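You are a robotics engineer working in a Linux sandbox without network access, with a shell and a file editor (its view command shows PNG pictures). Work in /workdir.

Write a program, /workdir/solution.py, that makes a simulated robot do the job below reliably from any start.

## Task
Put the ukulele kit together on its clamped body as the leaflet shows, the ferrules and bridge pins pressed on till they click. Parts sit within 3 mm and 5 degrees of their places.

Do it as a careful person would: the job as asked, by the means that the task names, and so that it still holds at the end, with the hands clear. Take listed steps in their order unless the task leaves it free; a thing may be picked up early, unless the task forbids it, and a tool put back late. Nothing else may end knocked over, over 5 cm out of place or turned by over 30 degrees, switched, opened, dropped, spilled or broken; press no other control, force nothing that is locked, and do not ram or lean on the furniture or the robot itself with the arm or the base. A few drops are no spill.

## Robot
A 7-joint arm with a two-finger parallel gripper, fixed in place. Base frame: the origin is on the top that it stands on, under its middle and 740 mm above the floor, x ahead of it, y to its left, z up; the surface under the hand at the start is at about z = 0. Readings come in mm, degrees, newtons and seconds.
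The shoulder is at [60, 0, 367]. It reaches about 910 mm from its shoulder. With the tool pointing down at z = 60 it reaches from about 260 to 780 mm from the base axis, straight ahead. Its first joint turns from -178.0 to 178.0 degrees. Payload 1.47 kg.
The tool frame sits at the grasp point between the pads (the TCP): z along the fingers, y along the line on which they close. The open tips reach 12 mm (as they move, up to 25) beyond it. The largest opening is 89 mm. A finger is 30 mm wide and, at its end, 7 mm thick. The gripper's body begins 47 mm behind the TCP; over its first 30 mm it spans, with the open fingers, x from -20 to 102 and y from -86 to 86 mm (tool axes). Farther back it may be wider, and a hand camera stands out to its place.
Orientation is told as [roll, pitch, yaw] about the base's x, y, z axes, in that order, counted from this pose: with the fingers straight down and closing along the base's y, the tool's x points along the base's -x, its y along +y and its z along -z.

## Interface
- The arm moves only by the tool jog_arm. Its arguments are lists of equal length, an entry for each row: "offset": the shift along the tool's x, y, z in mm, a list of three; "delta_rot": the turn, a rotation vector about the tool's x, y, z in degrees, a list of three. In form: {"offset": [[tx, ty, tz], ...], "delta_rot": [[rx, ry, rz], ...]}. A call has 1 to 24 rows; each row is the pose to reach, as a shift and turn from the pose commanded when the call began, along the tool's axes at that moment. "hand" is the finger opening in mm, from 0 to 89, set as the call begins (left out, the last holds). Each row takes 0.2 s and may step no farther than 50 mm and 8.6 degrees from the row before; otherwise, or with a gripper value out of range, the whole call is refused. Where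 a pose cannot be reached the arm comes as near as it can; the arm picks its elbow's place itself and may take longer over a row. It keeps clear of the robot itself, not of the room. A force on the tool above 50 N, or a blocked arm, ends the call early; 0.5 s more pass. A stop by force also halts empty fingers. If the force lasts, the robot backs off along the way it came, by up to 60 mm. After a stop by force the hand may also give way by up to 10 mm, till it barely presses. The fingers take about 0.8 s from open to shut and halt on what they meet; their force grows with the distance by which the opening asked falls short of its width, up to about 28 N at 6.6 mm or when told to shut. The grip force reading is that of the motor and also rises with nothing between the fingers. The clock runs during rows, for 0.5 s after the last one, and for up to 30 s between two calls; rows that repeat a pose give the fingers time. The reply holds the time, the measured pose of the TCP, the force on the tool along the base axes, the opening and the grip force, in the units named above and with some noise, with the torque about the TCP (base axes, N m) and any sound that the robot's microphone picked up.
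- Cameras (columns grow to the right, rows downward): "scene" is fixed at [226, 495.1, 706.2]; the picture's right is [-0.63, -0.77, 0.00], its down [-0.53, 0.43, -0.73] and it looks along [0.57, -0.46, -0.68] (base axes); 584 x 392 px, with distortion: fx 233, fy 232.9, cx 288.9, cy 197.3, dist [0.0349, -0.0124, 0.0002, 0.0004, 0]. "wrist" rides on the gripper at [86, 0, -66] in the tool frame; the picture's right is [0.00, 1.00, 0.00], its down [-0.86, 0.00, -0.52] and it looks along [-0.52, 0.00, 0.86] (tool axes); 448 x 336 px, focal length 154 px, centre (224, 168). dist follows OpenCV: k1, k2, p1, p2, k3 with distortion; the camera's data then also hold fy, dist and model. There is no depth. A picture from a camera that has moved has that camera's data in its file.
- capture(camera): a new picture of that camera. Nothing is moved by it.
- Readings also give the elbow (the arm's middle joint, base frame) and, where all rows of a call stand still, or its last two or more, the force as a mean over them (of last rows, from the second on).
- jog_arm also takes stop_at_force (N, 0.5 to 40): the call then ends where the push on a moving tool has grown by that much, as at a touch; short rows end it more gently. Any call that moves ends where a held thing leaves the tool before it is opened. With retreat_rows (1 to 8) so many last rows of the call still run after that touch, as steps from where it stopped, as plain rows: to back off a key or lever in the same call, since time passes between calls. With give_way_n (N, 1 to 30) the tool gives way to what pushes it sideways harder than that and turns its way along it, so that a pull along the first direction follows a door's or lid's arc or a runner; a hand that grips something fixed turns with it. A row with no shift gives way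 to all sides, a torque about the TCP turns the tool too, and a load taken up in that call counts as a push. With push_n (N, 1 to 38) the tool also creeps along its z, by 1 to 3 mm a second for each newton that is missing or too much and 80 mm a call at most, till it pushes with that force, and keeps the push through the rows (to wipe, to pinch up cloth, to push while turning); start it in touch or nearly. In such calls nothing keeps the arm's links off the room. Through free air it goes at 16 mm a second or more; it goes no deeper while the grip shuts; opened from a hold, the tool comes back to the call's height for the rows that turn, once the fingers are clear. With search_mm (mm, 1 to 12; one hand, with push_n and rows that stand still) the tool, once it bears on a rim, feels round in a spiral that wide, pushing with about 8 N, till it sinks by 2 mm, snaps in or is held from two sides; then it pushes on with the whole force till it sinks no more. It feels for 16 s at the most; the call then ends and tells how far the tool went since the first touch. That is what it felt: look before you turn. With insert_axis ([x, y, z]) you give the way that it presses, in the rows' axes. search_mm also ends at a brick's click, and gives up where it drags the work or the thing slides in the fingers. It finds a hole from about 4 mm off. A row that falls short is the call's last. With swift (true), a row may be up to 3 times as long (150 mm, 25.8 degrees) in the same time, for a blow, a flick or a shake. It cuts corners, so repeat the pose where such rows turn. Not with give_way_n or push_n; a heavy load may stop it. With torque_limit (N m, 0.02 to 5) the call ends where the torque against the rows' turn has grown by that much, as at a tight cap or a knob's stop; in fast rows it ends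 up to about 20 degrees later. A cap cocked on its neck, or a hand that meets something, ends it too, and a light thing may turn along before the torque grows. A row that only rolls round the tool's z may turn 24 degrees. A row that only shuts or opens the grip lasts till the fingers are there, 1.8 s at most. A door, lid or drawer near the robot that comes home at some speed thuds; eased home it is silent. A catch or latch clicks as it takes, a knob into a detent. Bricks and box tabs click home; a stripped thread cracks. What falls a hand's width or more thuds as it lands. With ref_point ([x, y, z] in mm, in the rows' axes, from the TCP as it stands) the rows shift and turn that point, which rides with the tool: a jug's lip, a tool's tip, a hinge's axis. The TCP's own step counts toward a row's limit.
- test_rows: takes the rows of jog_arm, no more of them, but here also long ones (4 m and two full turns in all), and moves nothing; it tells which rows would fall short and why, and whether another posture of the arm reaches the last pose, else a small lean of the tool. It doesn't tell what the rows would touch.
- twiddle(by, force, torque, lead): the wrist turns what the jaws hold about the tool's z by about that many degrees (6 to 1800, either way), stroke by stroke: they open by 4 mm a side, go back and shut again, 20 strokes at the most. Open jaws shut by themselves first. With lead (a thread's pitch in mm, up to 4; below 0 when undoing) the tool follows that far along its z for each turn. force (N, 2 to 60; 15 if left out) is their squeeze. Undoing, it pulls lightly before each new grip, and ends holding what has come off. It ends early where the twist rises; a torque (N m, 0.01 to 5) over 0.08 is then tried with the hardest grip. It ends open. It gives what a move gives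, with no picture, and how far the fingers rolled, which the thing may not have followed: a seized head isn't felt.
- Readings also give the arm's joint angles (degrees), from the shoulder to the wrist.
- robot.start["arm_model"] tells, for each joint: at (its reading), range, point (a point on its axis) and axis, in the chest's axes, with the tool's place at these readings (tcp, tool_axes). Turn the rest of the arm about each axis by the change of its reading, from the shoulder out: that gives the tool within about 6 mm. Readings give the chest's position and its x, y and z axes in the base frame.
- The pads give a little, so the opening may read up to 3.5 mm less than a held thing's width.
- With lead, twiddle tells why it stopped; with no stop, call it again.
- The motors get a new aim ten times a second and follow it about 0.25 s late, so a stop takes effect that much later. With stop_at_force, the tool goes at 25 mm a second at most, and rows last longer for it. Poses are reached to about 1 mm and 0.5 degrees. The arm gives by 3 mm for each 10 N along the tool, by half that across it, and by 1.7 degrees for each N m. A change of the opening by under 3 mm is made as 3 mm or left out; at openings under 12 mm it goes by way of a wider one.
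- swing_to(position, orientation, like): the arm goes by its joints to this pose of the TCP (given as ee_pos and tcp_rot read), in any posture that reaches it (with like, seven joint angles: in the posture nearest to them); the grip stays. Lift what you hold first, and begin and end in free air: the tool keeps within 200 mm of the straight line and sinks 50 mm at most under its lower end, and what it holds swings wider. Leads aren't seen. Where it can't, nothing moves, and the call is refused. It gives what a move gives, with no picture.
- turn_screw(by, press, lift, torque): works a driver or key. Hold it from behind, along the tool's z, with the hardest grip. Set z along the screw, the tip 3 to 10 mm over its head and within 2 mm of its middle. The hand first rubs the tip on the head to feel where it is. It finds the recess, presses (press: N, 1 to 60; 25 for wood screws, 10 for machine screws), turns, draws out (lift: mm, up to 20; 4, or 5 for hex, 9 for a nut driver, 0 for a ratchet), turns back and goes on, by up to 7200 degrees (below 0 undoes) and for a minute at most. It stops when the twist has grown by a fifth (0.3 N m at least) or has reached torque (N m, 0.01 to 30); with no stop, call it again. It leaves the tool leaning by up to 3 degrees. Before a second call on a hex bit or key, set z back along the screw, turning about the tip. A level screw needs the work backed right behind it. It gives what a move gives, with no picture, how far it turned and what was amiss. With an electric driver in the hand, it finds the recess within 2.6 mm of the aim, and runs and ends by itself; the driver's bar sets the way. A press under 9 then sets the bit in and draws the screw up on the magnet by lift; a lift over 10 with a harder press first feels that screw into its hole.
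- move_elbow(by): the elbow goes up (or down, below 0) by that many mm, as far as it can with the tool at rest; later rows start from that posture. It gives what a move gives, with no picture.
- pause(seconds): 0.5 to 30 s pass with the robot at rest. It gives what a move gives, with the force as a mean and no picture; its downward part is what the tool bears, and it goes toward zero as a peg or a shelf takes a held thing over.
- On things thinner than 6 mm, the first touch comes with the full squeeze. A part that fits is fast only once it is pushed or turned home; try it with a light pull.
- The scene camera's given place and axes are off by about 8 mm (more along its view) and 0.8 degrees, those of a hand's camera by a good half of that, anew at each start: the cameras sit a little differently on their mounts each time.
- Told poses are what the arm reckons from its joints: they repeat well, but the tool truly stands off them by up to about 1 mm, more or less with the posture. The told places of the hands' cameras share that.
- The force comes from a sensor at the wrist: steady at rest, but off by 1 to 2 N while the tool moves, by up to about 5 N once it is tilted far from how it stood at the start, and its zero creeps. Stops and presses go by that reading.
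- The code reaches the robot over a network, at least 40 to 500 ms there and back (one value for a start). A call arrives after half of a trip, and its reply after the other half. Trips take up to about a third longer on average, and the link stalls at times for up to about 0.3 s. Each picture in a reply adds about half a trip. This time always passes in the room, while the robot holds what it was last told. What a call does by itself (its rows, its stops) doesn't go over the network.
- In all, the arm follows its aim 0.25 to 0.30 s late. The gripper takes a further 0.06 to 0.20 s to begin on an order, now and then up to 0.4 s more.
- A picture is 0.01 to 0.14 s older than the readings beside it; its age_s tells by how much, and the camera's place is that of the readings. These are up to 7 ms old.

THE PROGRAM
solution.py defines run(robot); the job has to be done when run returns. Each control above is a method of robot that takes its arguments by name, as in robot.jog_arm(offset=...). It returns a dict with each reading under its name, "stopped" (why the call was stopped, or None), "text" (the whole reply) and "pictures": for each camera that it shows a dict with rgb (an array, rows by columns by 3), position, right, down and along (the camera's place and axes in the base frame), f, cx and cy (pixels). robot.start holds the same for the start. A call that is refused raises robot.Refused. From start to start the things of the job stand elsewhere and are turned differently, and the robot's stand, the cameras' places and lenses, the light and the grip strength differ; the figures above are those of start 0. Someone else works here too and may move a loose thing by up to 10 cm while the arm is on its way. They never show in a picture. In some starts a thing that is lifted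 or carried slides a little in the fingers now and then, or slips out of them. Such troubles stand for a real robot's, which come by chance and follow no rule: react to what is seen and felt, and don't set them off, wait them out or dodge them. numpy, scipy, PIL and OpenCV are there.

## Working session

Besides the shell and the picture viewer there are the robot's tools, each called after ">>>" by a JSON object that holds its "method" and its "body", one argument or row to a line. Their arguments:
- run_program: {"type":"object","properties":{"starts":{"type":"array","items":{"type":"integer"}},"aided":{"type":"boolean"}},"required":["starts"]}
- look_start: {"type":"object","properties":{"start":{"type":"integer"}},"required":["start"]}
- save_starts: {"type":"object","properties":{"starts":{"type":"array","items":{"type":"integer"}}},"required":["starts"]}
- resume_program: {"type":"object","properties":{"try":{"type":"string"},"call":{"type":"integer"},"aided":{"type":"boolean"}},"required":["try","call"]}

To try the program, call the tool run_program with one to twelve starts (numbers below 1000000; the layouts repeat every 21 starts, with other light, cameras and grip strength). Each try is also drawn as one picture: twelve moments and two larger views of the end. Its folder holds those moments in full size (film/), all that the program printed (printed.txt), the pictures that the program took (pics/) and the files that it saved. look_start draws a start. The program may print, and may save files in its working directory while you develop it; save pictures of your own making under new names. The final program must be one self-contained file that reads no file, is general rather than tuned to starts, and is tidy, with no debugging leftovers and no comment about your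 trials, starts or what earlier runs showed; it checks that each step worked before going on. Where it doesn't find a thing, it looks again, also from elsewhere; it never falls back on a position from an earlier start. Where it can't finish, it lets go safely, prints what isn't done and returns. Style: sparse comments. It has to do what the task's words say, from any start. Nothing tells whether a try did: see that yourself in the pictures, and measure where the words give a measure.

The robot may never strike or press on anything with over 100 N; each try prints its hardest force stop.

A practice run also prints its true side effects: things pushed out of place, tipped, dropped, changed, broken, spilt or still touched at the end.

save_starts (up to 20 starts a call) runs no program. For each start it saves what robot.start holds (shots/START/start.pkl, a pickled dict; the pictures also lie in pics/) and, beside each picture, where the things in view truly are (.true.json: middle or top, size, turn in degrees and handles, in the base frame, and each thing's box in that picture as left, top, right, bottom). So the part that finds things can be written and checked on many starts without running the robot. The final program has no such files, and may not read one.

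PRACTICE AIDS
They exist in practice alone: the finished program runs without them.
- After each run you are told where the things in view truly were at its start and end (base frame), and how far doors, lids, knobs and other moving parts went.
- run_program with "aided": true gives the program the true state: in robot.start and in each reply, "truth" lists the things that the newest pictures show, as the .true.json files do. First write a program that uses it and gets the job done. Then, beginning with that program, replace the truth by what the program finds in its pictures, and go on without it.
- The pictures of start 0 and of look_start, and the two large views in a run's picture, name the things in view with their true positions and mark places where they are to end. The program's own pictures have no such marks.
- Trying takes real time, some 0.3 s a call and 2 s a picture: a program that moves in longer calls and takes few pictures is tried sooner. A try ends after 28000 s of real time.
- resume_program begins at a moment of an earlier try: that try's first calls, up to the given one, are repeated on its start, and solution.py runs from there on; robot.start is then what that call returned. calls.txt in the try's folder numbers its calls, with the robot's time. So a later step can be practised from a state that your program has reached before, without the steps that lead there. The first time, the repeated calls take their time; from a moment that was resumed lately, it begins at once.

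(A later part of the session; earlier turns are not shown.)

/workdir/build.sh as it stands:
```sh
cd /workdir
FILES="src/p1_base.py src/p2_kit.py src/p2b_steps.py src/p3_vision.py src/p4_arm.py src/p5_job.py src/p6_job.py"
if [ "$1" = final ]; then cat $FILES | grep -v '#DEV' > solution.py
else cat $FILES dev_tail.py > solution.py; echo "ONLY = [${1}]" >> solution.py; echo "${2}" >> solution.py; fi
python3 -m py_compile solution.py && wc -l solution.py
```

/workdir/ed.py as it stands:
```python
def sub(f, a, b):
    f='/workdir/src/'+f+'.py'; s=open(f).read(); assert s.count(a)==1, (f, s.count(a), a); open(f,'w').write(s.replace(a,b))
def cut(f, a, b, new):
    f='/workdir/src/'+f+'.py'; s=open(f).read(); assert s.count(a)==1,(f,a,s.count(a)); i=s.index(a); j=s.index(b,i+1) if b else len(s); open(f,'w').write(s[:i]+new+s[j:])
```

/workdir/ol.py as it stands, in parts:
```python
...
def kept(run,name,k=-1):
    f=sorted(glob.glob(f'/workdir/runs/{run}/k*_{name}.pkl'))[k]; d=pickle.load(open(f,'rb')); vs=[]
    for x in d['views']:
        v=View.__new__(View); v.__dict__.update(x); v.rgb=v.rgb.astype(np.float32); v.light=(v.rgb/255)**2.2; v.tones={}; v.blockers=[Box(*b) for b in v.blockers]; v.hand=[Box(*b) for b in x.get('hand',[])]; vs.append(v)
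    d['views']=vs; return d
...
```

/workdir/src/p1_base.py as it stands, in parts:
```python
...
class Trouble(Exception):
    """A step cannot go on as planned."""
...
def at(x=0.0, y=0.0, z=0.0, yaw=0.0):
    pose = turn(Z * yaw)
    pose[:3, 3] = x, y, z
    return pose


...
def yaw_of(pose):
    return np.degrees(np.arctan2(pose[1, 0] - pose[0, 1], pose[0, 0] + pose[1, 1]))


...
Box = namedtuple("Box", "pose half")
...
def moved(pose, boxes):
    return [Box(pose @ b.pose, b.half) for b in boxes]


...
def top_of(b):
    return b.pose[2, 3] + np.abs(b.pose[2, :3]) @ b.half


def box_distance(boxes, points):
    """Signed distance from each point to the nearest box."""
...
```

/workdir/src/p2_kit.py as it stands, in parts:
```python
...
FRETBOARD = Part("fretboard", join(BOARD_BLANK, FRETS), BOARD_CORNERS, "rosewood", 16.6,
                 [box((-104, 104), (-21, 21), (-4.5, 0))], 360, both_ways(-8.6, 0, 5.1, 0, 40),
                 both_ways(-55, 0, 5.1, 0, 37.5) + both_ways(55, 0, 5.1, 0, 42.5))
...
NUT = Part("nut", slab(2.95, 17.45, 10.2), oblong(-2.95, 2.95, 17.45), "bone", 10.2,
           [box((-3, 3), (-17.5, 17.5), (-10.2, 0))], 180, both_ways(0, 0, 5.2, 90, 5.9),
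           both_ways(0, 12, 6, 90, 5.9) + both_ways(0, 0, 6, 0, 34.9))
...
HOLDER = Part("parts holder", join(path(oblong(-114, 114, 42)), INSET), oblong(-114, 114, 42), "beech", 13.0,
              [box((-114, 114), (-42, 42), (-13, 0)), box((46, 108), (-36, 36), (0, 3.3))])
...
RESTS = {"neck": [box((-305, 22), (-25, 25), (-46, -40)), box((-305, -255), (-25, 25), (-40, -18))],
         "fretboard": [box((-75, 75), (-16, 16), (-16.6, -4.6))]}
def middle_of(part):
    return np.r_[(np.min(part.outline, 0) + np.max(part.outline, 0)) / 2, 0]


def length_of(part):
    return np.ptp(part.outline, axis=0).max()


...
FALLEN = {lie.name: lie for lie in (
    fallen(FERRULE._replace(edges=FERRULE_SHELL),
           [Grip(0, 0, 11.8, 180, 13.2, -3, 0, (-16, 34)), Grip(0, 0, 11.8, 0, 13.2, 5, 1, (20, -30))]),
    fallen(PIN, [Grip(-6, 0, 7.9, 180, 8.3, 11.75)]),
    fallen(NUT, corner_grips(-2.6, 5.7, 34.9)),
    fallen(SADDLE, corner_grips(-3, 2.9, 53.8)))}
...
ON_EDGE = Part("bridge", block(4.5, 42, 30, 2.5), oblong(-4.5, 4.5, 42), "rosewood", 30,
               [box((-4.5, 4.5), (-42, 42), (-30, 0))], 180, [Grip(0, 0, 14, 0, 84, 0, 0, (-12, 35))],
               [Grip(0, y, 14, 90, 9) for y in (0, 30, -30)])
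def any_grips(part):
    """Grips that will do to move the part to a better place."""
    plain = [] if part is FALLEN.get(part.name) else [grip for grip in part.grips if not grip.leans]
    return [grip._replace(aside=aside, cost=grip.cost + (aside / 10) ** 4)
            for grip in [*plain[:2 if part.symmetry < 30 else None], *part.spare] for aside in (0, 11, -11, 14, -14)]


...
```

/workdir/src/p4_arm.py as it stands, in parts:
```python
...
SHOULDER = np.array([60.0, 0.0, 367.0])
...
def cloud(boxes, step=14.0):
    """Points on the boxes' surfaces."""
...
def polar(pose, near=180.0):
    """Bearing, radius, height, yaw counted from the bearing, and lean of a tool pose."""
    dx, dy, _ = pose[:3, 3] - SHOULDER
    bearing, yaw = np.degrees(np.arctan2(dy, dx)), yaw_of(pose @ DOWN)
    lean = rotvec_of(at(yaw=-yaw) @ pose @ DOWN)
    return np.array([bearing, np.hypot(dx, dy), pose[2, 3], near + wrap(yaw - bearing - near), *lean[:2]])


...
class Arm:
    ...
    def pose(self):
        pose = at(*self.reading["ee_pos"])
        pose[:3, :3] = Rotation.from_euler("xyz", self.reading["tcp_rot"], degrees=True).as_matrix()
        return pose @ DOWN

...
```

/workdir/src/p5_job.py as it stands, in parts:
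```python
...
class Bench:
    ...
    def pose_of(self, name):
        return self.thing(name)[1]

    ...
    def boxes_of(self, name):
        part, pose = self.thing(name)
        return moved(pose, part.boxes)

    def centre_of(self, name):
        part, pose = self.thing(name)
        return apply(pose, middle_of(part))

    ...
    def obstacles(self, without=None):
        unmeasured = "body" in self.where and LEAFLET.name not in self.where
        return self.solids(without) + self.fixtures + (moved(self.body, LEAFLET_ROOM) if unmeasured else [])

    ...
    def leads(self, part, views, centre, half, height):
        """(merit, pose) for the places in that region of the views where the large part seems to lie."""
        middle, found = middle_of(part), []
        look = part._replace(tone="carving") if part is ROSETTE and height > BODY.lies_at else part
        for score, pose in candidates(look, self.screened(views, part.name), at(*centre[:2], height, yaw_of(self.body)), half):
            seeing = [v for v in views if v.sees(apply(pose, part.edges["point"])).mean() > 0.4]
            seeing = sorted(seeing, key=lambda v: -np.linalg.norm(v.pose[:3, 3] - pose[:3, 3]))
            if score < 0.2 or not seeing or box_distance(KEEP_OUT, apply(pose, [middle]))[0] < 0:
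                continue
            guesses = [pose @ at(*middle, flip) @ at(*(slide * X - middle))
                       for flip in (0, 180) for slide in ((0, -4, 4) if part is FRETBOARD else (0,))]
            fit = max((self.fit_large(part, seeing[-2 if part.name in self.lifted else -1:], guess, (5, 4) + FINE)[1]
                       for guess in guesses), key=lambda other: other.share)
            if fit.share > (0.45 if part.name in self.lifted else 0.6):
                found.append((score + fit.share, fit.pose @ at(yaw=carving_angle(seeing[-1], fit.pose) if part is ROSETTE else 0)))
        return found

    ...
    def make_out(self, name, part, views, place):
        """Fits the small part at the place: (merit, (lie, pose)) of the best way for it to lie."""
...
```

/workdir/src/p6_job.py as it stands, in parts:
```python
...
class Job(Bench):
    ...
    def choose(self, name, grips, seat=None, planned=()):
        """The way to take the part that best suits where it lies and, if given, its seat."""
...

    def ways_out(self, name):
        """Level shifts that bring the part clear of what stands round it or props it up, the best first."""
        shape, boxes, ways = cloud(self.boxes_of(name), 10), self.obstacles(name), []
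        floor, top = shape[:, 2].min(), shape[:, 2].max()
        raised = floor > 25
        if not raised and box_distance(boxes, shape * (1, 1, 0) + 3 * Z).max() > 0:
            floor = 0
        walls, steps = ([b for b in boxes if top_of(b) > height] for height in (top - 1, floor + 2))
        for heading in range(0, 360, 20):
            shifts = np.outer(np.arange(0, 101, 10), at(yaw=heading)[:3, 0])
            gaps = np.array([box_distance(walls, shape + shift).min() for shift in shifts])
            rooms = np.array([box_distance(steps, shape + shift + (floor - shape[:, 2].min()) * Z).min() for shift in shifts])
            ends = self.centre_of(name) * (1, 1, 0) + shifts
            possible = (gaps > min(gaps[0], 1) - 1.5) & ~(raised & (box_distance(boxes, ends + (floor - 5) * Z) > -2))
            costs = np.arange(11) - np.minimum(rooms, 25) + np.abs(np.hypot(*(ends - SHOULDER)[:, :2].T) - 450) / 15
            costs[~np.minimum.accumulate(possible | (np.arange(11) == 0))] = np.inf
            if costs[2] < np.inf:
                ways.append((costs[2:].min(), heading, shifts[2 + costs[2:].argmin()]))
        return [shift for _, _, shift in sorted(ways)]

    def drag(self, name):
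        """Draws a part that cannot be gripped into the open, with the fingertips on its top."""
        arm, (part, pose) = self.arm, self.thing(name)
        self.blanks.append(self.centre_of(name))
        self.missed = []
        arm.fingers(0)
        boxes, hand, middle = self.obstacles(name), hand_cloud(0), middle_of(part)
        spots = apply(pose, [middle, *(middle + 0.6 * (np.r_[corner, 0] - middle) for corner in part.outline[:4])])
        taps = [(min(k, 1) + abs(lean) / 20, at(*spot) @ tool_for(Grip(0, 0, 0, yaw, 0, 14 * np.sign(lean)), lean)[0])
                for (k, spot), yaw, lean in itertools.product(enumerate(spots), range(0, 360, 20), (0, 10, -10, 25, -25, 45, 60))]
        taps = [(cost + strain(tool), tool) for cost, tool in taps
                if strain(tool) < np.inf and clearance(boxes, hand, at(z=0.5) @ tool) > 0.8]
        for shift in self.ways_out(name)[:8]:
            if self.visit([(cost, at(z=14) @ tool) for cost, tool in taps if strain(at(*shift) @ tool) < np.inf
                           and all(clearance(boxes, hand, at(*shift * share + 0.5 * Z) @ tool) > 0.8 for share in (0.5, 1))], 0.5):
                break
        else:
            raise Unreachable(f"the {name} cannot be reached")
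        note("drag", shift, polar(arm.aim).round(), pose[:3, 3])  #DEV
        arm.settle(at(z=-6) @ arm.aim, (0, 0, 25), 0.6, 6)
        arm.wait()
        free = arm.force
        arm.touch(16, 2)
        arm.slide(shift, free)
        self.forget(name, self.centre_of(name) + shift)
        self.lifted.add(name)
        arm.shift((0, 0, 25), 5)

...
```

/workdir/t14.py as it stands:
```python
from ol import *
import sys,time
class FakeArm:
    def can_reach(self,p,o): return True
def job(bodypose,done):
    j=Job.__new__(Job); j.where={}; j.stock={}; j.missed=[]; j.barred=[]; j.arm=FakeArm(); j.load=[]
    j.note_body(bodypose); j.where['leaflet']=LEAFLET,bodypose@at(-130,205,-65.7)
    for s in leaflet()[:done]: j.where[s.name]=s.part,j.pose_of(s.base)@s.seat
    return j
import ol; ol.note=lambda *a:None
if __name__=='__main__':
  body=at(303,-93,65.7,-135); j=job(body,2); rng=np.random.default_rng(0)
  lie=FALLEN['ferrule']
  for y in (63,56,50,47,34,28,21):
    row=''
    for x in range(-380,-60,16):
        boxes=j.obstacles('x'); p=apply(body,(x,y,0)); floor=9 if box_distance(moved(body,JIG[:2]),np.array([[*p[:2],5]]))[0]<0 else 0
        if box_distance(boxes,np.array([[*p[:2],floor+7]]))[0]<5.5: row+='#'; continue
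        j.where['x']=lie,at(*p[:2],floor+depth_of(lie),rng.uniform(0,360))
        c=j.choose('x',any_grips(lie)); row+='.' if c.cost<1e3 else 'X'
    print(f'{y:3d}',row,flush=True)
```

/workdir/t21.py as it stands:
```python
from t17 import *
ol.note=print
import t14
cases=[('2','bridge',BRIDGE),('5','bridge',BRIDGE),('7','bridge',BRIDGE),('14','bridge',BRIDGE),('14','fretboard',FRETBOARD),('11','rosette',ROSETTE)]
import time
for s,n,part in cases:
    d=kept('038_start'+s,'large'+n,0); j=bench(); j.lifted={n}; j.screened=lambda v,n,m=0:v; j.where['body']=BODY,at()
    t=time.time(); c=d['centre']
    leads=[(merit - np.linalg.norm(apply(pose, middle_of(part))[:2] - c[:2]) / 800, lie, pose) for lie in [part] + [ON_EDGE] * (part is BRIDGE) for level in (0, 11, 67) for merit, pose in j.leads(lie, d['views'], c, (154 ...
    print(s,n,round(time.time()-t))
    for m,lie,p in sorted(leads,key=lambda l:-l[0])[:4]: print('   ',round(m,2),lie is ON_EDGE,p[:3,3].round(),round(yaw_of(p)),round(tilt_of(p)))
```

```bash
cd /workdir; cat > e1.py <<'E'
from ed import *
sub('p5_job','''        middle, found = middle_of(part), []
        look =''','''        middle, found, stray = middle_of(part), [], part.name in self.lifted
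        frame, count = at(*centre[:2], height, yaw_of(self.body)), 10 if stray and length_of(part) < 100 else 4
        look =''')
sub('p5_job','at(*centre[:2], height, yaw_of(self.body)), half):','frame, half, count=count):')
sub('p5_job','seeing[-2 if part.name in self.lifted else -1:]','seeing[-1 - stray:]')
sub('p5_job','(0.45 if part.name in self.lifted else 0.6)','(0.45 if stray else 0.6)')
E
python3 e1.py; sed -i "s/cases=\[.*/cases=[('11','rosette',ROSETTE)]/" t21.py; python3 t21.py; cat > t2.py <<'E'
from t14 import *
import time
def st(body,done,rest=None):
    j=job(body,done); j.blanks=[]
    if rest is not None: j.fixtures=j.fixtures+moved(rest,RESTS['fretboard'])
    return j
class FA(FakeArm):
    def fingers(s,o): pass
def test(j,name,lie,pose):
    j.where[name]=lie,pose; t=time.time()
    c=j.choose(name,any_grips(lie)); print(name,'spare',round(c.cost,1),c.grip and tuple(c.grip),round(time.time()-t))
    print('  ways',[w[:2].round().tolist() for w in j.ways_out(name)[:4]])
    j.arm=FA(); got=[]
    def visit(o,r):
        got.append(len(o)); 
        if o: print('  tap',len(got),len(o),polar(min(o,key=lambda x:x[0])[1]).round(),round(time.time()-t)); raise Trouble()
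    j.visit=visit
    try: j.drag(name)
    except Unreachable: print('  no tap',got)
    except Trouble: pass
B14=at(280,-351.6,65.7,-90)
d=kept('038_start14','facefretboard',0); test(st(B14,1,at(139.4,-221.6,17,-92)),'fretboard',FRETBOARD,d['pose'])
for s in ('16','17'):
    b=kept('038_start'+s,'leaflet',0)['body']; d=kept('038_start'+s,'facefretboard',-1); test(st(b,1),'fretboard',FRETBOARD,d['pose'])
b=kept('038_start13','leaflet',0)['body']; j=st(b,9); j.where[HOLDER.name]=HOLDER,kept('038_start13','bridgepin1_src',0)['source']
test(j,'pin',FALLEN['bridge pin'],at(185.1,-627.1,8.16,-146))
for s in ('12','13'):
    b=kept('038_start'+s,'leaflet',0)['body']; d=kept('038_start'+s,'smallnut',0); j=st(b,6); m,(lie,p)=j.make_out('nut',NUT,d['views'],d['place']); test(j,'nut',lie,p)
b=kept('038_start7','leaflet',0)['body']; j=st(b,8); test(j,'bridge',ON_EDGE,at(354,266,30,135)); print(j.choose('bridge',ON_EDGE.grips)[:2])
E
python3 t2.py 2>&1 | grep -v "^choose\|^make"
```

```text
11 rosette 12
    1.08 False [ 458. -244.   22.] 8 0
    1.06 False [ 337. -165.   77.] 1 0
    0.97 False [ 355. -196.   64.] 14 9
    0.83 False [ 371. -365.   21.] -9 0
fretboard spare inf None 2
  ways [[-100.0, 0.0], [-94.0, -34.0], [-94.0, 34.0], [-5.0, -30.0]]
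  tap 1 165 [-74. 362.  54. 254.   0.  -0.] 5
fretboard spare inf None 1
  ways [[16.0, 89.0], [-16.0, 89.0], [50.0, 87.0], [-50.0, 87.0]]
  tap 1 184 [-28. 483.  52. 268.  -0.  -0.] 3
fretboard spare inf None 1
  ways [[-9.0, 49.0], [-20.0, 35.0], [12.0, 69.0], [-31.0, 26.0]]
  tap 1 262 [  8. 280.  54. 192.   0.  -0.] 4
pin spare 4.9 (0, 0, np.float64(7.9), 90, np.float64(18.5), -14, 4.8416, None) 0
  ways [[-23.0, 19.0], [-10.0, 17.0], [-38.0, 14.0], [10.0, 17.0]]
  tap 1 257 [-79. 639.  47. 259.   0.  -0.] 3
nut spare 0.7 (0, 12, 6, 90, 5.9, 0, 0.0, None) 0
  ways [[20.0, 0.0], [19.0, 7.0], [15.0, 13.0], [10.0, 17.0]]
  tap 1 257 [-31. 318.  89. 251.  -0.  -0.] 4
Traceback (most recent call last):
  File "/workdir/t2.py", line 28, in <module>
    b=kept('038_start'+s,'leaflet',0)['body']; d=kept('038_start'+s,'smallnut',0); j=st(b,6); m,(lie,p)=j.make_out('nut',NUT,d['views'],d['place']); test(j,'nut',lie,p)
                                                                                                ^^^^^^^
TypeError: cannot unpack non-iterable NoneType object
```

```bash
cd /workdir; cat > e1.py <<'E'
from ed import *
cut('p6_job','    def ways_out(self','    def drag(self','''    def ways_out(self, name):
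        """Level shifts that bring the part clear of what stands round it or props it up, the best first."""
        shape, boxes, ways = cloud(self.boxes_of(name), 10), self.obstacles(name), []
        floor = shape[:, 2].min()
        if floor < 25 and box_distance(boxes, shape * (1, 1, 0) + 3 * Z).max() > 0:
            floor = 0
        walls = [Box(b.pose, b.half + 999 * Z * (b.pose[2, 2] > 0.99)) for b in boxes if top_of(b) > floor + 2]
        for heading in range(0, 360, 20):
            shifts = np.outer(np.arange(0, 101, 10), at(yaw=heading)[:3, 0])
            ends = self.centre_of(name) * (1, 1, 0) + shifts
            gaps = np.array([[box_distance([b], shape + shift).min() for b in walls] for shift in shifts])
            blocked = (gaps < np.minimum(gaps[0], 1) - 1.5).any(1)
            if floor > 25:
                blocked[1:] |= box_distance(boxes, ends[1:] + (floor - 5) * Z) > -2
            costs = np.arange(11) - np.minimum(gaps.min(1), 25) + np.abs(np.hypot(*(ends - SHOULDER)[:, :2].T) - 450) / 15
            costs[np.maximum.accumulate(blocked)] = np.inf
            if costs[2] < np.inf:
                ways.append((costs[2:].min(), heading, shifts[2 + costs[2:].argmin()]))
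        return [shift for _, _, shift in sorted(ways)]

''')
E
python3 e1.py; sed -i "s/^for s in ('12','13'):/for s,k in (('12',1),('13',-1)):/; s/'smallnut',0)/'smallnut',k)/" t2.py; python3 t2.py 2>&1 | grep -v "^choose\|^make"
```

```text
fretboard spare inf None 2
  ways []
  no tap []
fretboard spare inf None 1
  ways [[16.0, 89.0], [-16.0, 89.0], [50.0, 87.0], [-77.0, 64.0]]
  tap 1 184 [-28. 483.  52. 268.  -0.  -0.] 4
fretboard spare inf None 1
  ways [[-25.0, 43.0], [-38.0, 32.0], [-56.0, 21.0], [-70.0, 0.0]]
  tap 1 253 [  8. 280.  54. 192.   0.  -0.] 3
pin spare 4.9 (0, 0, np.float64(7.9), 90, np.float64(18.5), -14, 4.8416, None) 0
  ways [[-23.0, 19.0], [-10.0, 17.0], [-38.0, 14.0], [10.0, 17.0]]
  tap 1 257 [-79. 639.  47. 259.   0.  -0.] 3
Traceback (most recent call last):
  File "/workdir/t2.py", line 28, in <module>
    b=kept('038_start'+s,'leaflet',0)['body']; d=kept('038_start'+s,'smallnut',k); j=st(b,6); m,(lie,p)=j.make_out('nut',NUT,d['views'],d['place']); test(j,'nut',lie,p)
                                                                                                ^^^^^^^
TypeError: cannot unpack non-iterable NoneType object
```

```bash
cd /workdir; cat > e1.py <<'E'
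from ed import *
sub('p6_job','''        for heading in range(0, 360, 20):
            shifts = np.outer(np.arange(0, 101, 10), at(yaw=heading)[:3, 0])''','''        for heading in yaw_of(self.pose_of(name)) + np.arange(0, 360, 15):
            shifts = np.outer(np.arange(0, 101, 10), at(yaw=heading)[:3, 0])''')
sub('p6_job','''            blocked = (gaps < np.minimum(gaps[0], 1) - 1.5).any(1)
''','''            rubs = np.maximum.accumulate((np.minimum(gaps[0], 1) - gaps).max(1).clip(0))
            blocked = rubs > 5
''')
sub('p6_job','''            costs = np.arange(11) - np.minimum(gaps.min(1), 25) + np.abs(np.hypot(*(ends - SHOULDER)[:, :2].T) - 450) / 15
''','''            awkward = np.abs(np.hypot(*(ends - SHOULDER)[:, :2].T) - 450) / 15
            costs = np.arange(11) + 3 * rubs - np.minimum(gaps.min(1), 25) + awkward
''')
E
python3 e1.py; python3 - <<'E'
s=open('/workdir/t2.py').read()
i=s.index("for s,k in (('12'"); j=s.index("b=kept('038_start7'")
open('/workdir/t2.py','w').write(s[:i]+s[j:])
E
python3 t2.py 2>&1 | grep -v "^choose\|^make"; grep -h "make out" runs/038_start1[23]/log.txt | grep "nut'" | sed 's/np.float64//g; s/array//g; s/  */ /g' | head -3 | cut -c1-200
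```

```text
fretboard spare inf None 2
  ways [[-1.0, -20.0], [1.0, 20.0]]
  tap 1 319 [-69. 308.  50. 149.  -0.  -0.] 6
fretboard spare inf None 1
  ways [[-0.0, 90.0], [23.0, 87.0], [-24.0, 87.0], [50.0, 87.0]]
  tap 1 183 [-28. 483.  52. 268.  -0.  -0.] 4
fretboard spare inf None 1
  ways [[-27.0, 42.0], [-37.0, 33.0], [-45.0, 23.0], [-59.0, 12.0]]
  tap 1 249 [  8. 280.  54. 192.   0.  -0.] 3
pin spare 4.9 (0, 0, np.float64(7.9), 90, np.float64(18.5), -14, 4.8416, None) 0
  ways [[-11.0, 17.0], [-23.0, 20.0], [-27.0, 13.0], [-33.0, 95.0]]
  tap 1 257 [-79. 639.  47. 259.   0.  -0.] 3
bridge spare 0.5 (0, 30, 14, 90, 9, 0, 0.0, None) 0
  ways [[26.0, 15.0], [28.0, 28.0], [39.0, 10.0], [25.0, 43.0]]
  tap 1 455 [ 42. 396.  69. 138.   0.  -0.] 5
(inf, None)
make out [ 368.75 -194.77 4.00] 0.45 (True, False, ([ 368.75, -194.77, 12.00]), -49) [('bone nut', [361.0, -200.0, 5.0], 131.0, 0)]
make out [ 363.70 -198.07 4.00] 0.42 (True, False, ([ 363.70, -198.07, 12.00]), 131) [('bone nut', [361.0, -200.0, 5.0], 131.0, 0)]
make out [ 363.70 -198.07 4.00] 0.42 (True, False, ([ 363.70, -198.07, 12.00]), 131) [('bone nut', [361.0, -200.0, 5.0], 131.0, 0)]
```

```bash
cd /workdir; sh build.sh '"neck","ferrule 1","fretboard","nut","rosette","bridge","bridge pin 1","saddle"' 'DROPS.update({k:"carry" for k in ONLY[1:]}); ATTEMPTS=6; DEV["short"]=1; DEV["go on"]=1'; python3 -m pyflakes solution.py 2>/dev/null | head
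```

```text
2299 solution.py
```

>>> {"method": "run_program", "body": {
  "starts": [1,4,6,8,10,11,12,15,16,17,18,19],
  "aided": true
}}

```text
start 1: the program ran to its end; ended at 2012 s after 939 calls; force stops 0; side effects: none; picture: runs/040_start1/film.png
truly, at the start (base frame, mm): ukulele neck middle [661.0, 104.0, 31.0], turned -141.0 degrees; fretboard middle [244.0, 131.0, 15.0], turned -124.0 degrees; bridge middle [429.0, 299.0, 5.0], turned -47.0 degrees; carved rosette middle [578.0, 287.0, 6.0], turned -171.0 degrees; bone nut middle [171.0, -396.0, 18.0], turned -58.0 degrees; bone saddle middle [191.0, -428.0, 19.0], turned -58.0 degrees; neck rest middle [658.0, 102.0, 14.0], turned -141.0 degrees; leaflet middle [681.0, -168.0, 133.0], turned -133.0 degrees
truly, at the end (base frame, mm): ukulele neck middle [453.0, 57.0, 51.0], turned -135.0 degrees; fretboard middle [402.0, 6.0, 69.0], turned -135.0 degrees; bridge middle [227.0, -169.0, 71.0], turned -135.0 degrees; carved rosette middle [303.0, -93.0, 65.0], turned 135.0 degrees; bone nut middle [477.0, 82.0, 71.0], turned 45.0 degrees; bone saddle middle [232.0, -163.0, 76.0], turned -135.0 degrees; brass ferrule middle [113.0, -342.0, 18.0], turned -148.0 degrees; bridge pin middle [237.0, -189.0, 75.0], turned -122.0 degrees; brass ferrule middle [166.0, -351.0, 18.0], turned -148.0 degrees; brass ferrule middle [132.0, -373.0, 18.0], turned -148.0 degrees; parts holder middle [140.0, -347.0, 8.0], turned -148.0 degrees; fretboard rest middle [245.0, 133.0, 6.0], turned -124.0 degrees
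ferrule 1 - it slipped out of the fingers
fretboard - it slipped out of the fingers
fretboard - the fretboard is not where it was
nut - it slipped out of the fingers
rosette - it slipped out of the fingers
bridge - it slipped out of the fingers
bridge pin 1 - it slipped out of the fingers
saddle - it slipped out of the fingers
Not done: ferrule 2, ferrule 3, ferrule 4, bridge pin 2, bridge pin 3, bridge pin 4.

start 4: the program ran to its end; ended at 2739 s after 1550 calls; force stops 0; side effects: none; picture: runs/040_start4/film.png
truly, at the start (base frame, mm): ukulele neck middle [383.0, 503.0, 31.0], turned -84.0 degrees; fretboard middle [143.0, 348.0, 15.0], turned -82.0 degrees; bridge middle [97.0, 521.0, 5.0], turned 7.0 degrees; carved rosette middle [247.0, 640.0, 6.0], turned -76.0 degrees; bone nut middle [382.0, -131.0, 18.0], turned 18.0 degrees; bone saddle middle [419.0, -119.0, 19.0], turned 18.0 degrees; brass ferrule middle [304.0, -135.0, 18.0], turned -72.0 degrees; brass ferrule middle [316.0, -173.0, 18.0], turned -72.0 degrees; brass ferrule middle [338.0, -124.0, 18.0], turned -72.0 degrees; brass ferrule middle [350.0, -162.0, 18.0], turned -72.0 degrees; leaflet middle [587.0, 186.0, 133.0], turned -98.0 degrees; parts holder middle [327.0, -149.0, 8.0], turned -72.0 degrees; mug middle [620.0, -290.0, 48.0], turned 0.0 degrees
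truly, at the end (base frame, mm): ukulele neck middle [280.0, 361.0, 51.0], turned -90.0 degrees; fretboard middle [280.0, 289.0, 69.0], turned -90.0 degrees; bridge middle [280.0, 41.0, 71.0], turned -90.0 degrees; carved rosette middle [280.0, 148.0, 65.0], turned 90.0 degrees; bone nut middle [281.0, 398.0, 71.0], turned 90.0 degrees; bone saddle middle [281.0, 48.0, 76.0], turned -90.0 degrees; brass ferrule middle [316.0, -173.0, 18.0], turned -72.0 degrees; brass ferrule middle [338.0, -124.0, 18.0], turned -72.0 degrees; brass ferrule middle [350.0, -162.0, 18.0], turned -72.0 degrees; parts holder middle [327.0, -149.0, 8.0], turned -72.0 degrees; leaflet middle [587.0, 186.0, 133.0], turned -98.0 degrees; fretboard rest middle [143.0, 349.0, 6.0], turned -82.0 degrees
ferrule 1 - it slipped out of the fingers
fretboard - it slipped out of the fingers
nut - it slipped out of the fingers
rosette - it slipped out of the fingers
rosette - it slipped out of the fingers
bridge - it slipped out of the fingers
bridge pin 1 - it slipped out of the fingers
saddle - it slipped out of the fingers
saddle - it slipped out of the fingers
saddle - it slipped out of the fingers
saddle - it slipped out of the fingers
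Not done: ferrule 2, ferrule 3, ferrule 4, bridge pin 2, bridge pin 3, bridge pin 4.

start 6: the program ran to its end; ended at 1625 s after 995 calls; force stops 0; side effects: none; picture: runs/040_start6/film.png
truly, at the start (base frame, mm): ukulele neck middle [371.0, 512.0, 31.0], turned -88.0 degrees; fretboard middle [183.0, 358.0, 15.0], turned -86.0 degrees; bridge middle [96.0, 535.0, 5.0], turned 16.0 degrees; carved rosette middle [196.0, 582.0, 6.0], turned -104.0 degrees; bone nut middle [450.0, -109.0, 18.0], turned 3.0 degrees; bone saddle middle [488.0, -108.0, 19.0], turned 3.0 degrees; bridge pin middle [298.0, -96.0, 14.0], turned -87.0 degrees; brass ferrule middle [373.0, -93.0, 18.0], turned -87.0 degrees; bridge pin middle [299.0, -136.0, 14.0], turned -87.0 degrees; brass ferrule middle [375.0, -133.0, 18.0], turned -87.0 degrees; bridge pin middle [334.0, -94.0, 14.0], turned -87.0 degrees; brass ferrule middle [409.0, -91.0, 18.0], turned -87.0 degrees; bridge pin middle [335.0, -134.0, 14.0], turned -87.0 degrees; brass ferrule middle [411.0, -131.0, 18.0], turned -87.0 degrees; leaflet middle [571.0, 322.0, 133.0], turned -92.0 degrees; parts holder middle [392.0, -112.0, 8.0], turned -87.0 degrees
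truly, at the end (base frame, mm): ukulele neck middle [278.0, 360.0, 51.0], turned -89.0 degrees; fretboard middle [279.0, 288.0, 69.0], turned -90.0 degrees; bridge middle [279.0, 40.0, 71.0], turned -90.0 degrees; carved rosette middle [280.0, 148.0, 65.0], turned -150.0 degrees; bone nut middle [279.0, 396.0, 71.0], turned 90.0 degrees; bone saddle middle [280.0, 48.0, 76.0], turned -90.0 degrees; brass ferrule middle [375.0, -133.0, 18.0], turned -87.0 degrees; brass ferrule middle [409.0, -91.0, 18.0], turned -87.0 degrees; bridge pin middle [335.0, -134.0, 14.0], turned -87.0 degrees; brass ferrule middle [411.0, -131.0, 18.0], turned -87.0 degrees; parts holder middle [392.0, -112.0, 8.0], turned -87.0 degrees; fretboard rest middle [183.0, 359.0, 6.0], turned -86.0 degrees; leaflet middle [571.0, 322.0, 133.0], turned -92.0 degrees
ferrule 1 - it slipped out of the fingers
fretboard - it slipped out of the fingers
nut - it slipped out of the fingers
nut - the nut is not in its place
rosette - it slipped out of the fingers
bridge - it slipped out of the fingers
bridge pin 1 - it slipped out of the fingers
saddle - it slipped out of the fingers
Not done: ferrule 2, ferrule 3, ferrule 4, bridge pin 2, bridge pin 3, bridge pin 4.

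start 8: the program ran to its end; ended at 2639 s after 1468 calls; force stops 0; side effects: none; picture: runs/040_start8/film.png
truly, at the start (base frame, mm): ukulele neck middle [395.0, 526.0, 31.0], turned -92.0 degrees; fretboard middle [127.0, 379.0, 15.0], turned -94.0 degrees; bridge middle [143.0, 561.0, 5.0], turned -30.0 degrees; carved rosette middle [230.0, 633.0, 6.0], turned -124.0 degrees; bone nut middle [454.0, -109.0, 18.0], turned -4.0 degrees; bone saddle middle [492.0, -111.0, 19.0], turned -4.0 degrees; brass ferrule middle [380.0, -83.0, 18.0], turned -94.0 degrees; brass ferrule middle [377.0, -123.0, 18.0], turned -94.0 degrees; brass ferrule middle [415.0, -86.0, 18.0], turned -94.0 degrees; brass ferrule middle [413.0, -126.0, 18.0], turned -94.0 degrees; neck rest middle [395.0, 523.0, 14.0], turned -92.0 degrees
truly, at the end (base frame, mm): ukulele neck middle [279.0, 361.0, 51.0], turned -90.0 degrees; fretboard middle [280.0, 289.0, 69.0], turned -90.0 degrees; bridge middle [280.0, 41.0, 71.0], turned -90.0 degrees; carved rosette middle [280.0, 148.0, 65.0], turned 92.0 degrees; bone nut middle [283.0, 397.0, 71.0], turned -90.0 degrees; bone saddle middle [279.0, 48.0, 76.0], turned 90.0 degrees; brass ferrule middle [295.0, 485.0, 64.0], turned 45.0 degrees; brass ferrule middle [377.0, -123.0, 18.0], turned -94.0 degrees; bridge pin middle [321.0, -49.0, 4.0], turned -123.0 degrees; brass ferrule middle [416.0, -86.0, 18.0], turned -94.0 degrees; brass ferrule middle [413.0, -126.0, 18.0], turned -94.0 degrees; parts holder middle [396.0, -104.0, 8.0], turned -94.0 degrees; fretboard rest middle [128.0, 380.0, 6.0], turned -95.0 degrees
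ferrule 1 - it slipped out of the fingers
fretboard - it slipped out of the fingers
nut - it slipped out of the fingers
rosette - it slipped out of the fingers
bridge - it slipped out of the fingers
bridge pin 1 - it slipped out of the fingers
bridge pin 1 - the bridge pin 1 was not found
bridge pin 1 - the fingers did not get hold of the bridge pin 1
bridge pin 1 - the bridge pin 1 was not found
bridge pin 1 - the bridge pin 1 was not found
FAILED bridge pin 1 the bridge pin 1 was not found
saddle - it slipped out of the fingers
Not done: ferrule 2, ferrule 3, ferrule 4, bridge pin 2, bridge pin 3, bridge pin 4.

start 10: the program ran to its end; ended at 2294 s after 1383 calls; force stops 0; side effects: none; picture: runs/040_start10/film.png
truly, at the start (base frame, mm): ukulele neck middle [622.0, 98.0, 31.0], turned -135.0 degrees; fretboard middle [233.0, 97.0, 15.0], turned -141.0 degrees; bridge middle [456.0, 290.0, 5.0], turned -54.0 degrees; carved rosette middle [551.0, 276.0, 6.0], turned -163.0 degrees; bone nut middle [197.0, -370.0, 18.0], turned -41.0 degrees; bone saddle middle [225.0, -395.0, 19.0], turned -41.0 degrees; fretboard rest middle [235.0, 98.0, 6.0], turned -141.0 degrees
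truly, at the end (base frame, mm): ukulele neck middle [454.0, 55.0, 51.0], turned -136.0 degrees; fretboard middle [402.0, 5.0, 69.0], turned -136.0 degrees; bridge middle [227.0, -169.0, 71.0], turned -135.0 degrees; carved rosette middle [303.0, -94.0, 65.0], turned 166.0 degrees; bone nut middle [479.0, 80.0, 71.0], turned 44.0 degrees; bone saddle middle [232.0, -164.0, 76.0], turned -135.0 degrees; brass ferrule middle [127.0, -334.0, 18.0], turned -131.0 degrees; bridge pin middle [237.0, -189.0, 75.0], turned 29.0 degrees; brass ferrule middle [180.0, -328.0, 18.0], turned -131.0 degrees; brass ferrule middle [154.0, -358.0, 18.0], turned -131.0 degrees; parts holder middle [153.0, -331.0, 8.0], turned -131.0 degrees; fretboard rest middle [235.0, 98.0, 6.0], turned -141.0 degrees; leaflet middle [620.0, -173.0, 133.0], turned -137.0 degrees
ferrule 1 - it slipped out of the fingers
fretboard - it slipped out of the fingers
fretboard - the fingers did not get hold of the fretboard
fretboard - the fingers did not get hold of the fretboard
nut - it slipped out of the fingers
rosette - it slipped out of the fingers
rosette - the rosette is not where it was
rosette - the rosette is not where it was
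bridge - it slipped out of the fingers
bridge - it slipped out of the fingers
bridge pin 1 - it slipped out of the fingers
saddle - it slipped out of the fingers
Not done: ferrule 2, ferrule 3, ferrule 4, bridge pin 2, bridge pin 3, bridge pin 4.

start 11: the program ran to its end; ended at 2039 s after 1122 calls; force stops 0; side effects: none; picture: runs/040_start11/film.png
truly, at the start (base frame, mm): ukulele neck middle [465.0, -474.0, 31.0], turned 133.0 degrees; fretboard middle [531.0, -153.0, 15.0], turned 128.0 degrees; bridge middle [688.0, -286.0, 5.0], turned -99.0 degrees; carved rosette middle [727.0, -451.0, 6.0], turned 117.0 degrees; bone nut middle [180.0, 68.0, 18.0], turned -137.0 degrees; bone saddle middle [152.0, 42.0, 19.0], turned -137.0 degrees; bridge pin middle [304.0, 157.0, 14.0], turned 133.0 degrees; bridge pin middle [277.0, 186.0, 14.0], turned 133.0 degrees; bridge pin middle [278.0, 132.0, 14.0], turned 133.0 degrees; parts holder middle [222.0, 107.0, 8.0], turned 133.0 degrees
truly, at the end (base frame, mm): ukulele neck middle [480.0, -314.0, 51.0], turned 134.0 degrees; fretboard middle [430.0, -262.0, 69.0], turned 134.0 degrees; bridge middle [255.0, -85.0, 71.0], turned 135.0 degrees; carved rosette middle [331.0, -161.0, 65.0], turned 14.0 degrees; bone nut middle [506.0, -339.0, 71.0], turned -46.0 degrees; bone saddle middle [261.0, -90.0, 76.0], turned 135.0 degrees; brass ferrule middle [222.0, 134.0, 18.0], turned 133.0 degrees; brass ferrule middle [223.0, 81.0, 18.0], turned 133.0 degrees; brass ferrule middle [196.0, 110.0, 18.0], turned 133.0 degrees; parts holder middle [223.0, 108.0, 8.0], turned 133.0 degrees; fretboard rest middle [532.0, -154.0, 6.0], turned 128.0 degrees; leaflet middle [200.0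, -485.0, 133.0], turned 138.0 degrees
ferrule 1 - it slipped out of the fingers
fretboard - it slipped out of the fingers
nut - it slipped out of the fingers
rosette - it slipped out of the fingers
rosette - it slipped out of the fingers
bridge - it slipped out of the fingers
bridge pin 1 - it slipped out of the fingers
saddle - it slipped out of the fingers
Not done: ferrule 2, ferrule 3, ferrule 4, bridge pin 2, bridge pin 3, bridge pin 4.

start 12: the program ran to its end; ended at 3785 s after 2184 calls; force stops 1, the hardest at 52 N; side effects: none; picture: runs/040_start12/film.png
truly, at the start (base frame, mm): ukulele neck middle [588.0, 42.0, 31.0], turned -136.0 degrees; fretboard middle [345.0, 166.0, 15.0], turned -149.0 degrees; bridge middle [482.0, 333.0, 5.0], turned -31.0 degrees; carved rosette middle [531.0, 241.0, 6.0], turned -156.0 degrees; bone nut middle [124.0, -335.0, 18.0], turned -35.0 degrees; bone saddle middle [155.0, -356.0, 19.0], turned -35.0 degrees; brass ferrule middle [73.0, -275.0, 18.0], turned -125.0 degrees; brass ferrule middle [50.0, -308.0, 18.0], turned -125.0 degrees; brass ferrule middle [102.0, -295.0, 18.0], turned -125.0 degrees; brass ferrule middle [79.0, -328.0, 18.0], turned -125.0 degrees; parts holder middle [76.0, -302.0, 8.0], turned -125.0 degrees; mug middle [234.0, -643.0, 48.0], turned -45.0 degrees
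truly, at the end (base frame, mm): ukulele neck middle [454.0, 57.0, 51.0], turned -135.0 degrees; fretboard middle [403.0, 6.0, 69.0], turned -135.0 degrees; bridge middle [227.0, -169.0, 71.0], turned -135.0 degrees; carved rosette middle [303.0, -94.0, 65.0], turned 165.0 degrees; bone nut middle [479.0, 83.0, 71.0], turned 44.0 degrees; bone saddle middle [233.0, -164.0, 76.0], turned -136.0 degrees; brass ferrule middle [50.0, -308.0, 18.0], turned -125.0 degrees; brass ferrule middle [102.0, -295.0, 18.0], turned -125.0 degrees; brass ferrule middle [79.0, -328.0, 18.0], turned -125.0 degrees; parts holder middle [76.0, -302.0, 8.0], turned -125.0 degrees; fretboard rest middle [346.0, 166.0, 6.0], turned -149.0 degrees
ferrule 1 - it slipped out of the fingers
ferrule 1 - the ferrule 1 cannot be reached
ferrule 1 - the ferrule 1 cannot be reached
fretboard - it slipped out of the fingers
nut - it slipped out of the fingers
rosette - it slipped out of the fingers
bridge - it slipped out of the fingers
bridge pin 1 - it slipped out of the fingers
bridge pin 1 - the fingers did not get hold of the bridge pin 1
bridge pin 1 - the bridge pin 1 cannot be reached
saddle - it slipped out of the fingers
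saddle - the fingers did not get hold of the saddle
Not done: ferrule 2, ferrule 3, ferrule 4, bridge pin 2, bridge pin 3, bridge pin 4.

start 15: the program ran to its end; ended at 2870 s after 1733 calls; force stops 2, the hardest at 56 N; side effects: none; picture: runs/040_start15/film.png
truly, at the start (base frame, mm): ukulele neck middle [652.0, 115.0, 31.0], turned -134.0 degrees; fretboard middle [360.0, 163.0, 15.0], turned -101.0 degrees; bridge middle [505.0, 272.0, 5.0], turned -72.0 degrees; carved rosette middle [577.0, 235.0, 6.0], turned -132.0 degrees; bone nut middle [220.0, -361.0, 18.0], turned -37.0 degrees; bone saddle middle [251.0, -384.0, 19.0], turned -37.0 degrees; brass ferrule middle [171.0, -299.0, 18.0], turned -127.0 degrees; brass ferrule middle [147.0, -331.0, 18.0], turned -127.0 degrees; brass ferrule middle [200.0, -321.0, 18.0], turned -127.0 degrees; brass ferrule middle [176.0, -353.0, 18.0], turned -127.0 degrees; leaflet middle [566.0, -248.0, 133.0], turned -133.0 degrees; parts holder middle [174.0, -326.0, 8.0], turned -127.0 degrees
truly, at the end (base frame, mm): ukulele neck middle [453.0, 57.0, 51.0], turned -135.0 degrees; fretboard middle [402.0, 6.0, 69.0], turned -135.0 degrees; bridge middle [227.0, -169.0, 71.0], turned -135.0 degrees; carved rosette middle [303.0, -93.0, 65.0], turned 104.0 degrees; bone nut middle [480.0, 82.0, 71.0], turned -135.0 degrees; bone saddle middle [399.0, -273.0, 2.0], turned 116.0 degrees; brass ferrule middle [553.0, 133.0, 64.0], turned -31.0 degrees; bridge pin middle [237.0, -188.0, 75.0], turned -32.0 degrees; leaflet middle [569.0, -253.0, 133.0], turned -132.0 degrees; parts holder middle [174.0, -326.0, 8.0], turned -127.0 degrees
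ferrule 1 - it slipped out of the fingers
fretboard - it slipped out of the fingers
nut - it slipped out of the fingers
rosette - it slipped out of the fingers
rosette - the rosette is not where it was
bridge - it slipped out of the fingers
bridge - it slipped out of the fingers
bridge pin 1 - it slipped out of the fingers
bridge pin 1 - the bridge pin 1 did not click
saddle - it slipped out of the fingers
saddle - the fingers did not get hold of the saddle
saddle - the fingers did not get hold of the saddle
saddle - it slipped out of the fingers
saddle - the fingers did not get hold of the saddle
saddle - the fingers did not get hold of the saddle
FAILED saddle the fingers did not get hold of the saddle
Not done: ferrule 2, ferrule 3, ferrule 4, bridge pin 2, bridge pin 3, bridge pin 4.

start 16: the program ran to its end; ended at 2053 s after 1117 calls; force stops 0; side effects: none; picture: runs/040_start16/film.png
truly, at the start (base frame, mm): ukulele neck middle [647.0, -385.0, 31.0], turned -176.0 degrees; fretboard middle [495.0, -94.0, 15.0], turned -177.0 degrees; bridge middle [733.0, -53.0, 5.0], turned -57.0 degrees; carved rosette middle [682.0, -167.0, 6.0], turned 174.0 degrees; bone nut middle [91.0, -433.0, 18.0], turned -66.0 degrees; bone saddle middle [106.0, -468.0, 19.0], turned -66.0 degrees; brass ferrule middle [78.0, -356.0, 18.0], turned -156.0 degrees; brass ferrule middle [42.0, -372.0, 18.0], turned -156.0 degrees; bridge pin middle [62.0, -319.0, 14.0], turned -156.0 degrees; brass ferrule middle [93.0, -389.0, 18.0], turned -156.0 degrees; brass ferrule middle [56.0, -405.0, 18.0], turned -156.0 degrees; parts holder middle [67.0, -380.0, 8.0], turned -156.0 degrees; leaflet middle [515.0, -576.0, 133.0], turned -179.0 degrees
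truly, at the end (base frame, mm): ukulele neck middle [560.0, -280.0, 51.0], turned -180.0 degrees; fretboard middle [488.0, -280.0, 69.0], turned -180.0 degrees; bridge middle [240.0, -280.0, 71.0], turned 180.0 degrees; carved rosette middle [348.0, -280.0, 65.0], turned 150.0 degrees; bone nut middle [596.0, -279.0, 71.0], turned -180.0 degrees; bone saddle middle [248.0, -280.0, 76.0], turned 180.0 degrees; bridge pin middle [11.0, -303.0, 14.0], turned -156.0 degrees; brass ferrule middle [42.0, -372.0, 18.0], turned -156.0 degrees; brass ferrule middle [93.0, -389.0, 18.0], turned -156.0 degrees; bridge pin middle [25.0, -336.0, 14.0], turned -156.0 degrees; brass ferrule middle [56.0, -405.0, 18.0], turned -156.0 degrees; parts holder middle [67.0, -380.0, 8.0], turned -156.0 degrees; fretboard rest middle [497.0, -93.0, 6.0], turned -177.0 degrees; leaflet middle [515.0, -576.0, 133.0], turned -179.0 degrees
ferrule 1 - it slipped out of the fingers
fretboard - it slipped out of the fingers
nut - it slipped out of the fingers
rosette - it slipped out of the fingers
rosette - the rosette was not found
rosette - the rosette is not where it was
rosette - the rosette is not where it was
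bridge - it slipped out of the fingers
bridge pin 1 - it slipped out of the fingers
saddle - it slipped out of the fingers
Not done: ferrule 2, ferrule 3, ferrule 4, bridge pin 2, bridge pin 3, bridge pin 4.

start 17: the program ran to its end; ended at 4178 s after 2039 calls; force stops 1, the hardest at 50 N; side effects: none; picture: runs/040_start17/film.png
truly, at the start (base frame, mm): ukulele neck middle [561.0, 24.0, 31.0], turned -128.0 degrees; fretboard middle [333.0, 76.0, 15.0], turned -137.0 degrees; bridge middle [318.0, 214.0, 5.0], turned -40.0 degrees; carved rosette middle [440.0, 200.0, 6.0], turned -157.0 degrees; bone nut middle [105.0, -429.0, 18.0], turned -53.0 degrees; bone saddle middle [128.0, -459.0, 19.0], turned -53.0 degrees; brass ferrule middle [75.0, -356.0, 18.0], turned -143.0 degrees; brass ferrule middle [43.0, -380.0, 18.0], turned -143.0 degrees; brass ferrule middle [97.0, -385.0, 18.0], turned -143.0 degrees; brass ferrule middle [65.0, -409.0, 18.0], turned -143.0 degrees; neck rest middle [559.0, 22.0, 14.0], turned -128.0 degrees; leaflet middle [497.0, -335.0, 133.0], turned -130.0 degrees
truly, at the end (base frame, mm): ukulele neck middle [378.0, -9.0, 51.0], turned -133.0 degrees; fretboard middle [328.0, 20.0, 3.0], turned -136.0 degrees; bridge middle [156.0, -239.0, 71.0], turned -135.0 degrees; carved rosette middle [275.0, -116.0, 72.0], turned 136.0 degrees; bone nut middle [105.0, -429.0, 18.0], turned -53.0 degrees; bone saddle middle [161.0, -234.0, 76.0], turned -135.0 degrees; brass ferrule middle [43.0, -380.0, 18.0], turned -143.0 degrees; brass ferrule middle [97.0, -385.0, 18.0], turned -143.0 degrees; brass ferrule middle [65.0, -409.0, 18.0], turned -143.0 degrees; parts holder middle [70.0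, -383.0, 8.0], turned -143.0 degrees; leaflet middle [497.0, -335.0, 133.0], turned -130.0 degrees; fretboard rest middle [333.0, 78.0, 6.0], turned -137.0 degrees
ferrule 1 - it slipped out of the fingers
ferrule 1 - the ferrule 1 is not where it was
fretboard - it slipped out of the fingers
fretboard - the fretboard cannot be reached
fretboard - the fretboard cannot be reached
fretboard - the fretboard was not found
fretboard - the fretboard was not found
fretboard - the fretboard was not found
FAILED fretboard the fretboard was not found
rosette - it slipped out of the fingers
rosette - the rosette cannot be reached
rosette - the rosette was not found
rosette - the rosette was not found
rosette - the rosette was not found
FAILED rosette the rosette was not found
bridge - it slipped out of the fingers
bridge - the fingers could not get down to the bridge
bridge - the fingers could not get down to the bridge
bridge - the fingers could not get down to the bridge
bridge - the fingers could not get down to the bridge
bridge pin 1 - it slipped out of the fingers
saddle - it slipped out of the fingers
saddle - the fingers did not get hold of the saddle
saddle - the fingers did not get hold of the saddle
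saddle - the saddle is not where it was
Not done: ferrule 2, ferrule 3, ferrule 4, bridge pin 2, bridge pin 3, bridge pin 4.

start 18: the program ran to its end; ended at 2142 s after 1311 calls; force stops 0; side effects: none; picture: runs/040_start18/film.png
truly, at the start (base frame, mm): ukulele neck middle [654.0, 97.0, 31.0], turned -132.0 degrees; fretboard middle [306.0, 157.0, 15.0], turned -146.0 degrees; bridge middle [443.0, 266.0, 5.0], turned -39.0 degrees; carved rosette middle [613.0, 278.0, 6.0], turned -144.0 degrees; bone nut middle [131.0, -388.0, 18.0], turned -70.0 degrees; bone saddle middle [144.0, -424.0, 19.0], turned -70.0 degrees; brass ferrule middle [125.0, -309.0, 18.0], turned -160.0 degrees; brass ferrule middle [87.0, -323.0, 18.0], turned -160.0 degrees; brass ferrule middle [137.0, -343.0, 18.0], turned -160.0 degrees; brass ferrule middle [99.0, -357.0, 18.0], turned -160.0 degrees; leaflet middle [589.0, -241.0, 133.0], turned -141.0 degrees; parts holder middle [112.0, -333.0, 8.0], turned -160.0 degrees
truly, at the end (base frame, mm): ukulele neck middle [454.0, 56.0, 51.0], turned -136.0 degrees; fretboard middle [402.0, 5.0, 69.0], turned -136.0 degrees; bridge middle [227.0, -169.0, 71.0], turned -135.0 degrees; carved rosette middle [302.0, -93.0, 65.0], turned -75.0 degrees; bone nut middle [479.0, 81.0, 71.0], turned -135.0 degrees; bone saddle middle [232.0, -164.0, 76.0], turned -135.0 degrees; brass ferrule middle [87.0, -323.0, 18.0], turned -160.0 degrees; brass ferrule middle [137.0, -343.0, 18.0], turned -160.0 degrees; brass ferrule middle [99.0, -357.0, 18.0], turned -160.0 degrees; parts holder middle [112.0, -333.0, 8.0], turned -160.0 degrees; leaflet middle [589.0, -241.0, 133.0], turned -141.0 degrees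; fretboard rest middle [308.0, 158.0, 6.0], turned -146.0 degrees
ferrule 1 - it slipped out of the fingers
fretboard - it slipped out of the fingers
nut - it slipped out of the fingers
nut - there is no room to set the nut down
rosette - it slipped out of the fingers
bridge - it slipped out of the fingers
bridge pin 1 - it slipped out of the fingers
saddle - it slipped out of the fingers
Not done: ferrule 2, ferrule 3, ferrule 4, bridge pin 2, bridge pin 3, bridge pin 4.

start 19: the program ran to its end; ended at 5247 s after 2652 calls; force stops 0; side effects: none; picture: runs/040_start19/film.png
truly, at the start (base frame, mm): ukulele neck middle [395.0, 390.0, 31.0], turned -93.0 degrees; fretboard middle [174.0, 249.0, 15.0], turned -95.0 degrees; bridge middle [62.0, 357.0, 5.0], turned 29.0 degrees; carved rosette middle [204.0, 477.0, 6.0], turned -110.0 degrees; bone saddle middle [315.0, -289.0, 19.0], turned -23.0 degrees; mug middle [620.0, -390.0, 48.0], turned 0.0 degrees; parts holder middle [226.0, -251.0, 8.0], turned -113.0 degrees
truly, at the end (base frame, mm): ukulele neck middle [286.0, 260.0, 51.0], turned -92.0 degrees; fretboard middle [211.0, 226.0, 3.0], turned -94.0 degrees; bridge middle [280.0, -59.0, 71.0], turned -89.0 degrees; carved rosette middle [470.0, 38.0, 6.0], turned 102.0 degrees; bone nut middle [280.0, -274.0, 18.0], turned -23.0 degrees; bone saddle middle [280.0, -51.0, 76.0], turned 91.0 degrees; brass ferrule middle [307.0, 383.0, 64.0], turned -10.0 degrees; brass ferrule middle [202.0, -262.0, 18.0], turned -113.0 degrees; brass ferrule middle [206.0, -229.0, 18.0], turned -116.0 degrees; brass ferrule middle [235.0, -276.0, 18.0], turned -113.0 degrees; parts holder middle [226.0, -251.0, 8.0], turned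 -113.0 degrees; fretboard rest middle [174.0, 250.0, 6.0], turned -95.0 degrees
ferrule 1 - it slipped out of the fingers
fretboard - it slipped out of the fingers
fretboard - the fretboard could not be taken the right way up
fretboard - the fretboard cannot be reached
fretboard - the fretboard was not found
fretboard - the fretboard was not found
fretboard - the fretboard was not found
FAILED fretboard the fretboard was not found
rosette - it slipped out of the fingers
rosette - it slipped out of the fingers
rosette - the rosette could not be taken the right way up
rosette - it slipped out of the fingers
rosette - it slipped out of the fingers
rosette - it slipped out of the fingers
FAILED rosette it slipped out of the fingers
bridge - it slipped out of the fingers
bridge pin 1 - it slipped out of the fingers
saddle - it slipped out of the fingers
Not done: ferrule 2, ferrule 3, ferrule 4, bridge pin 2, bridge pin 3, bridge pin 4.
```

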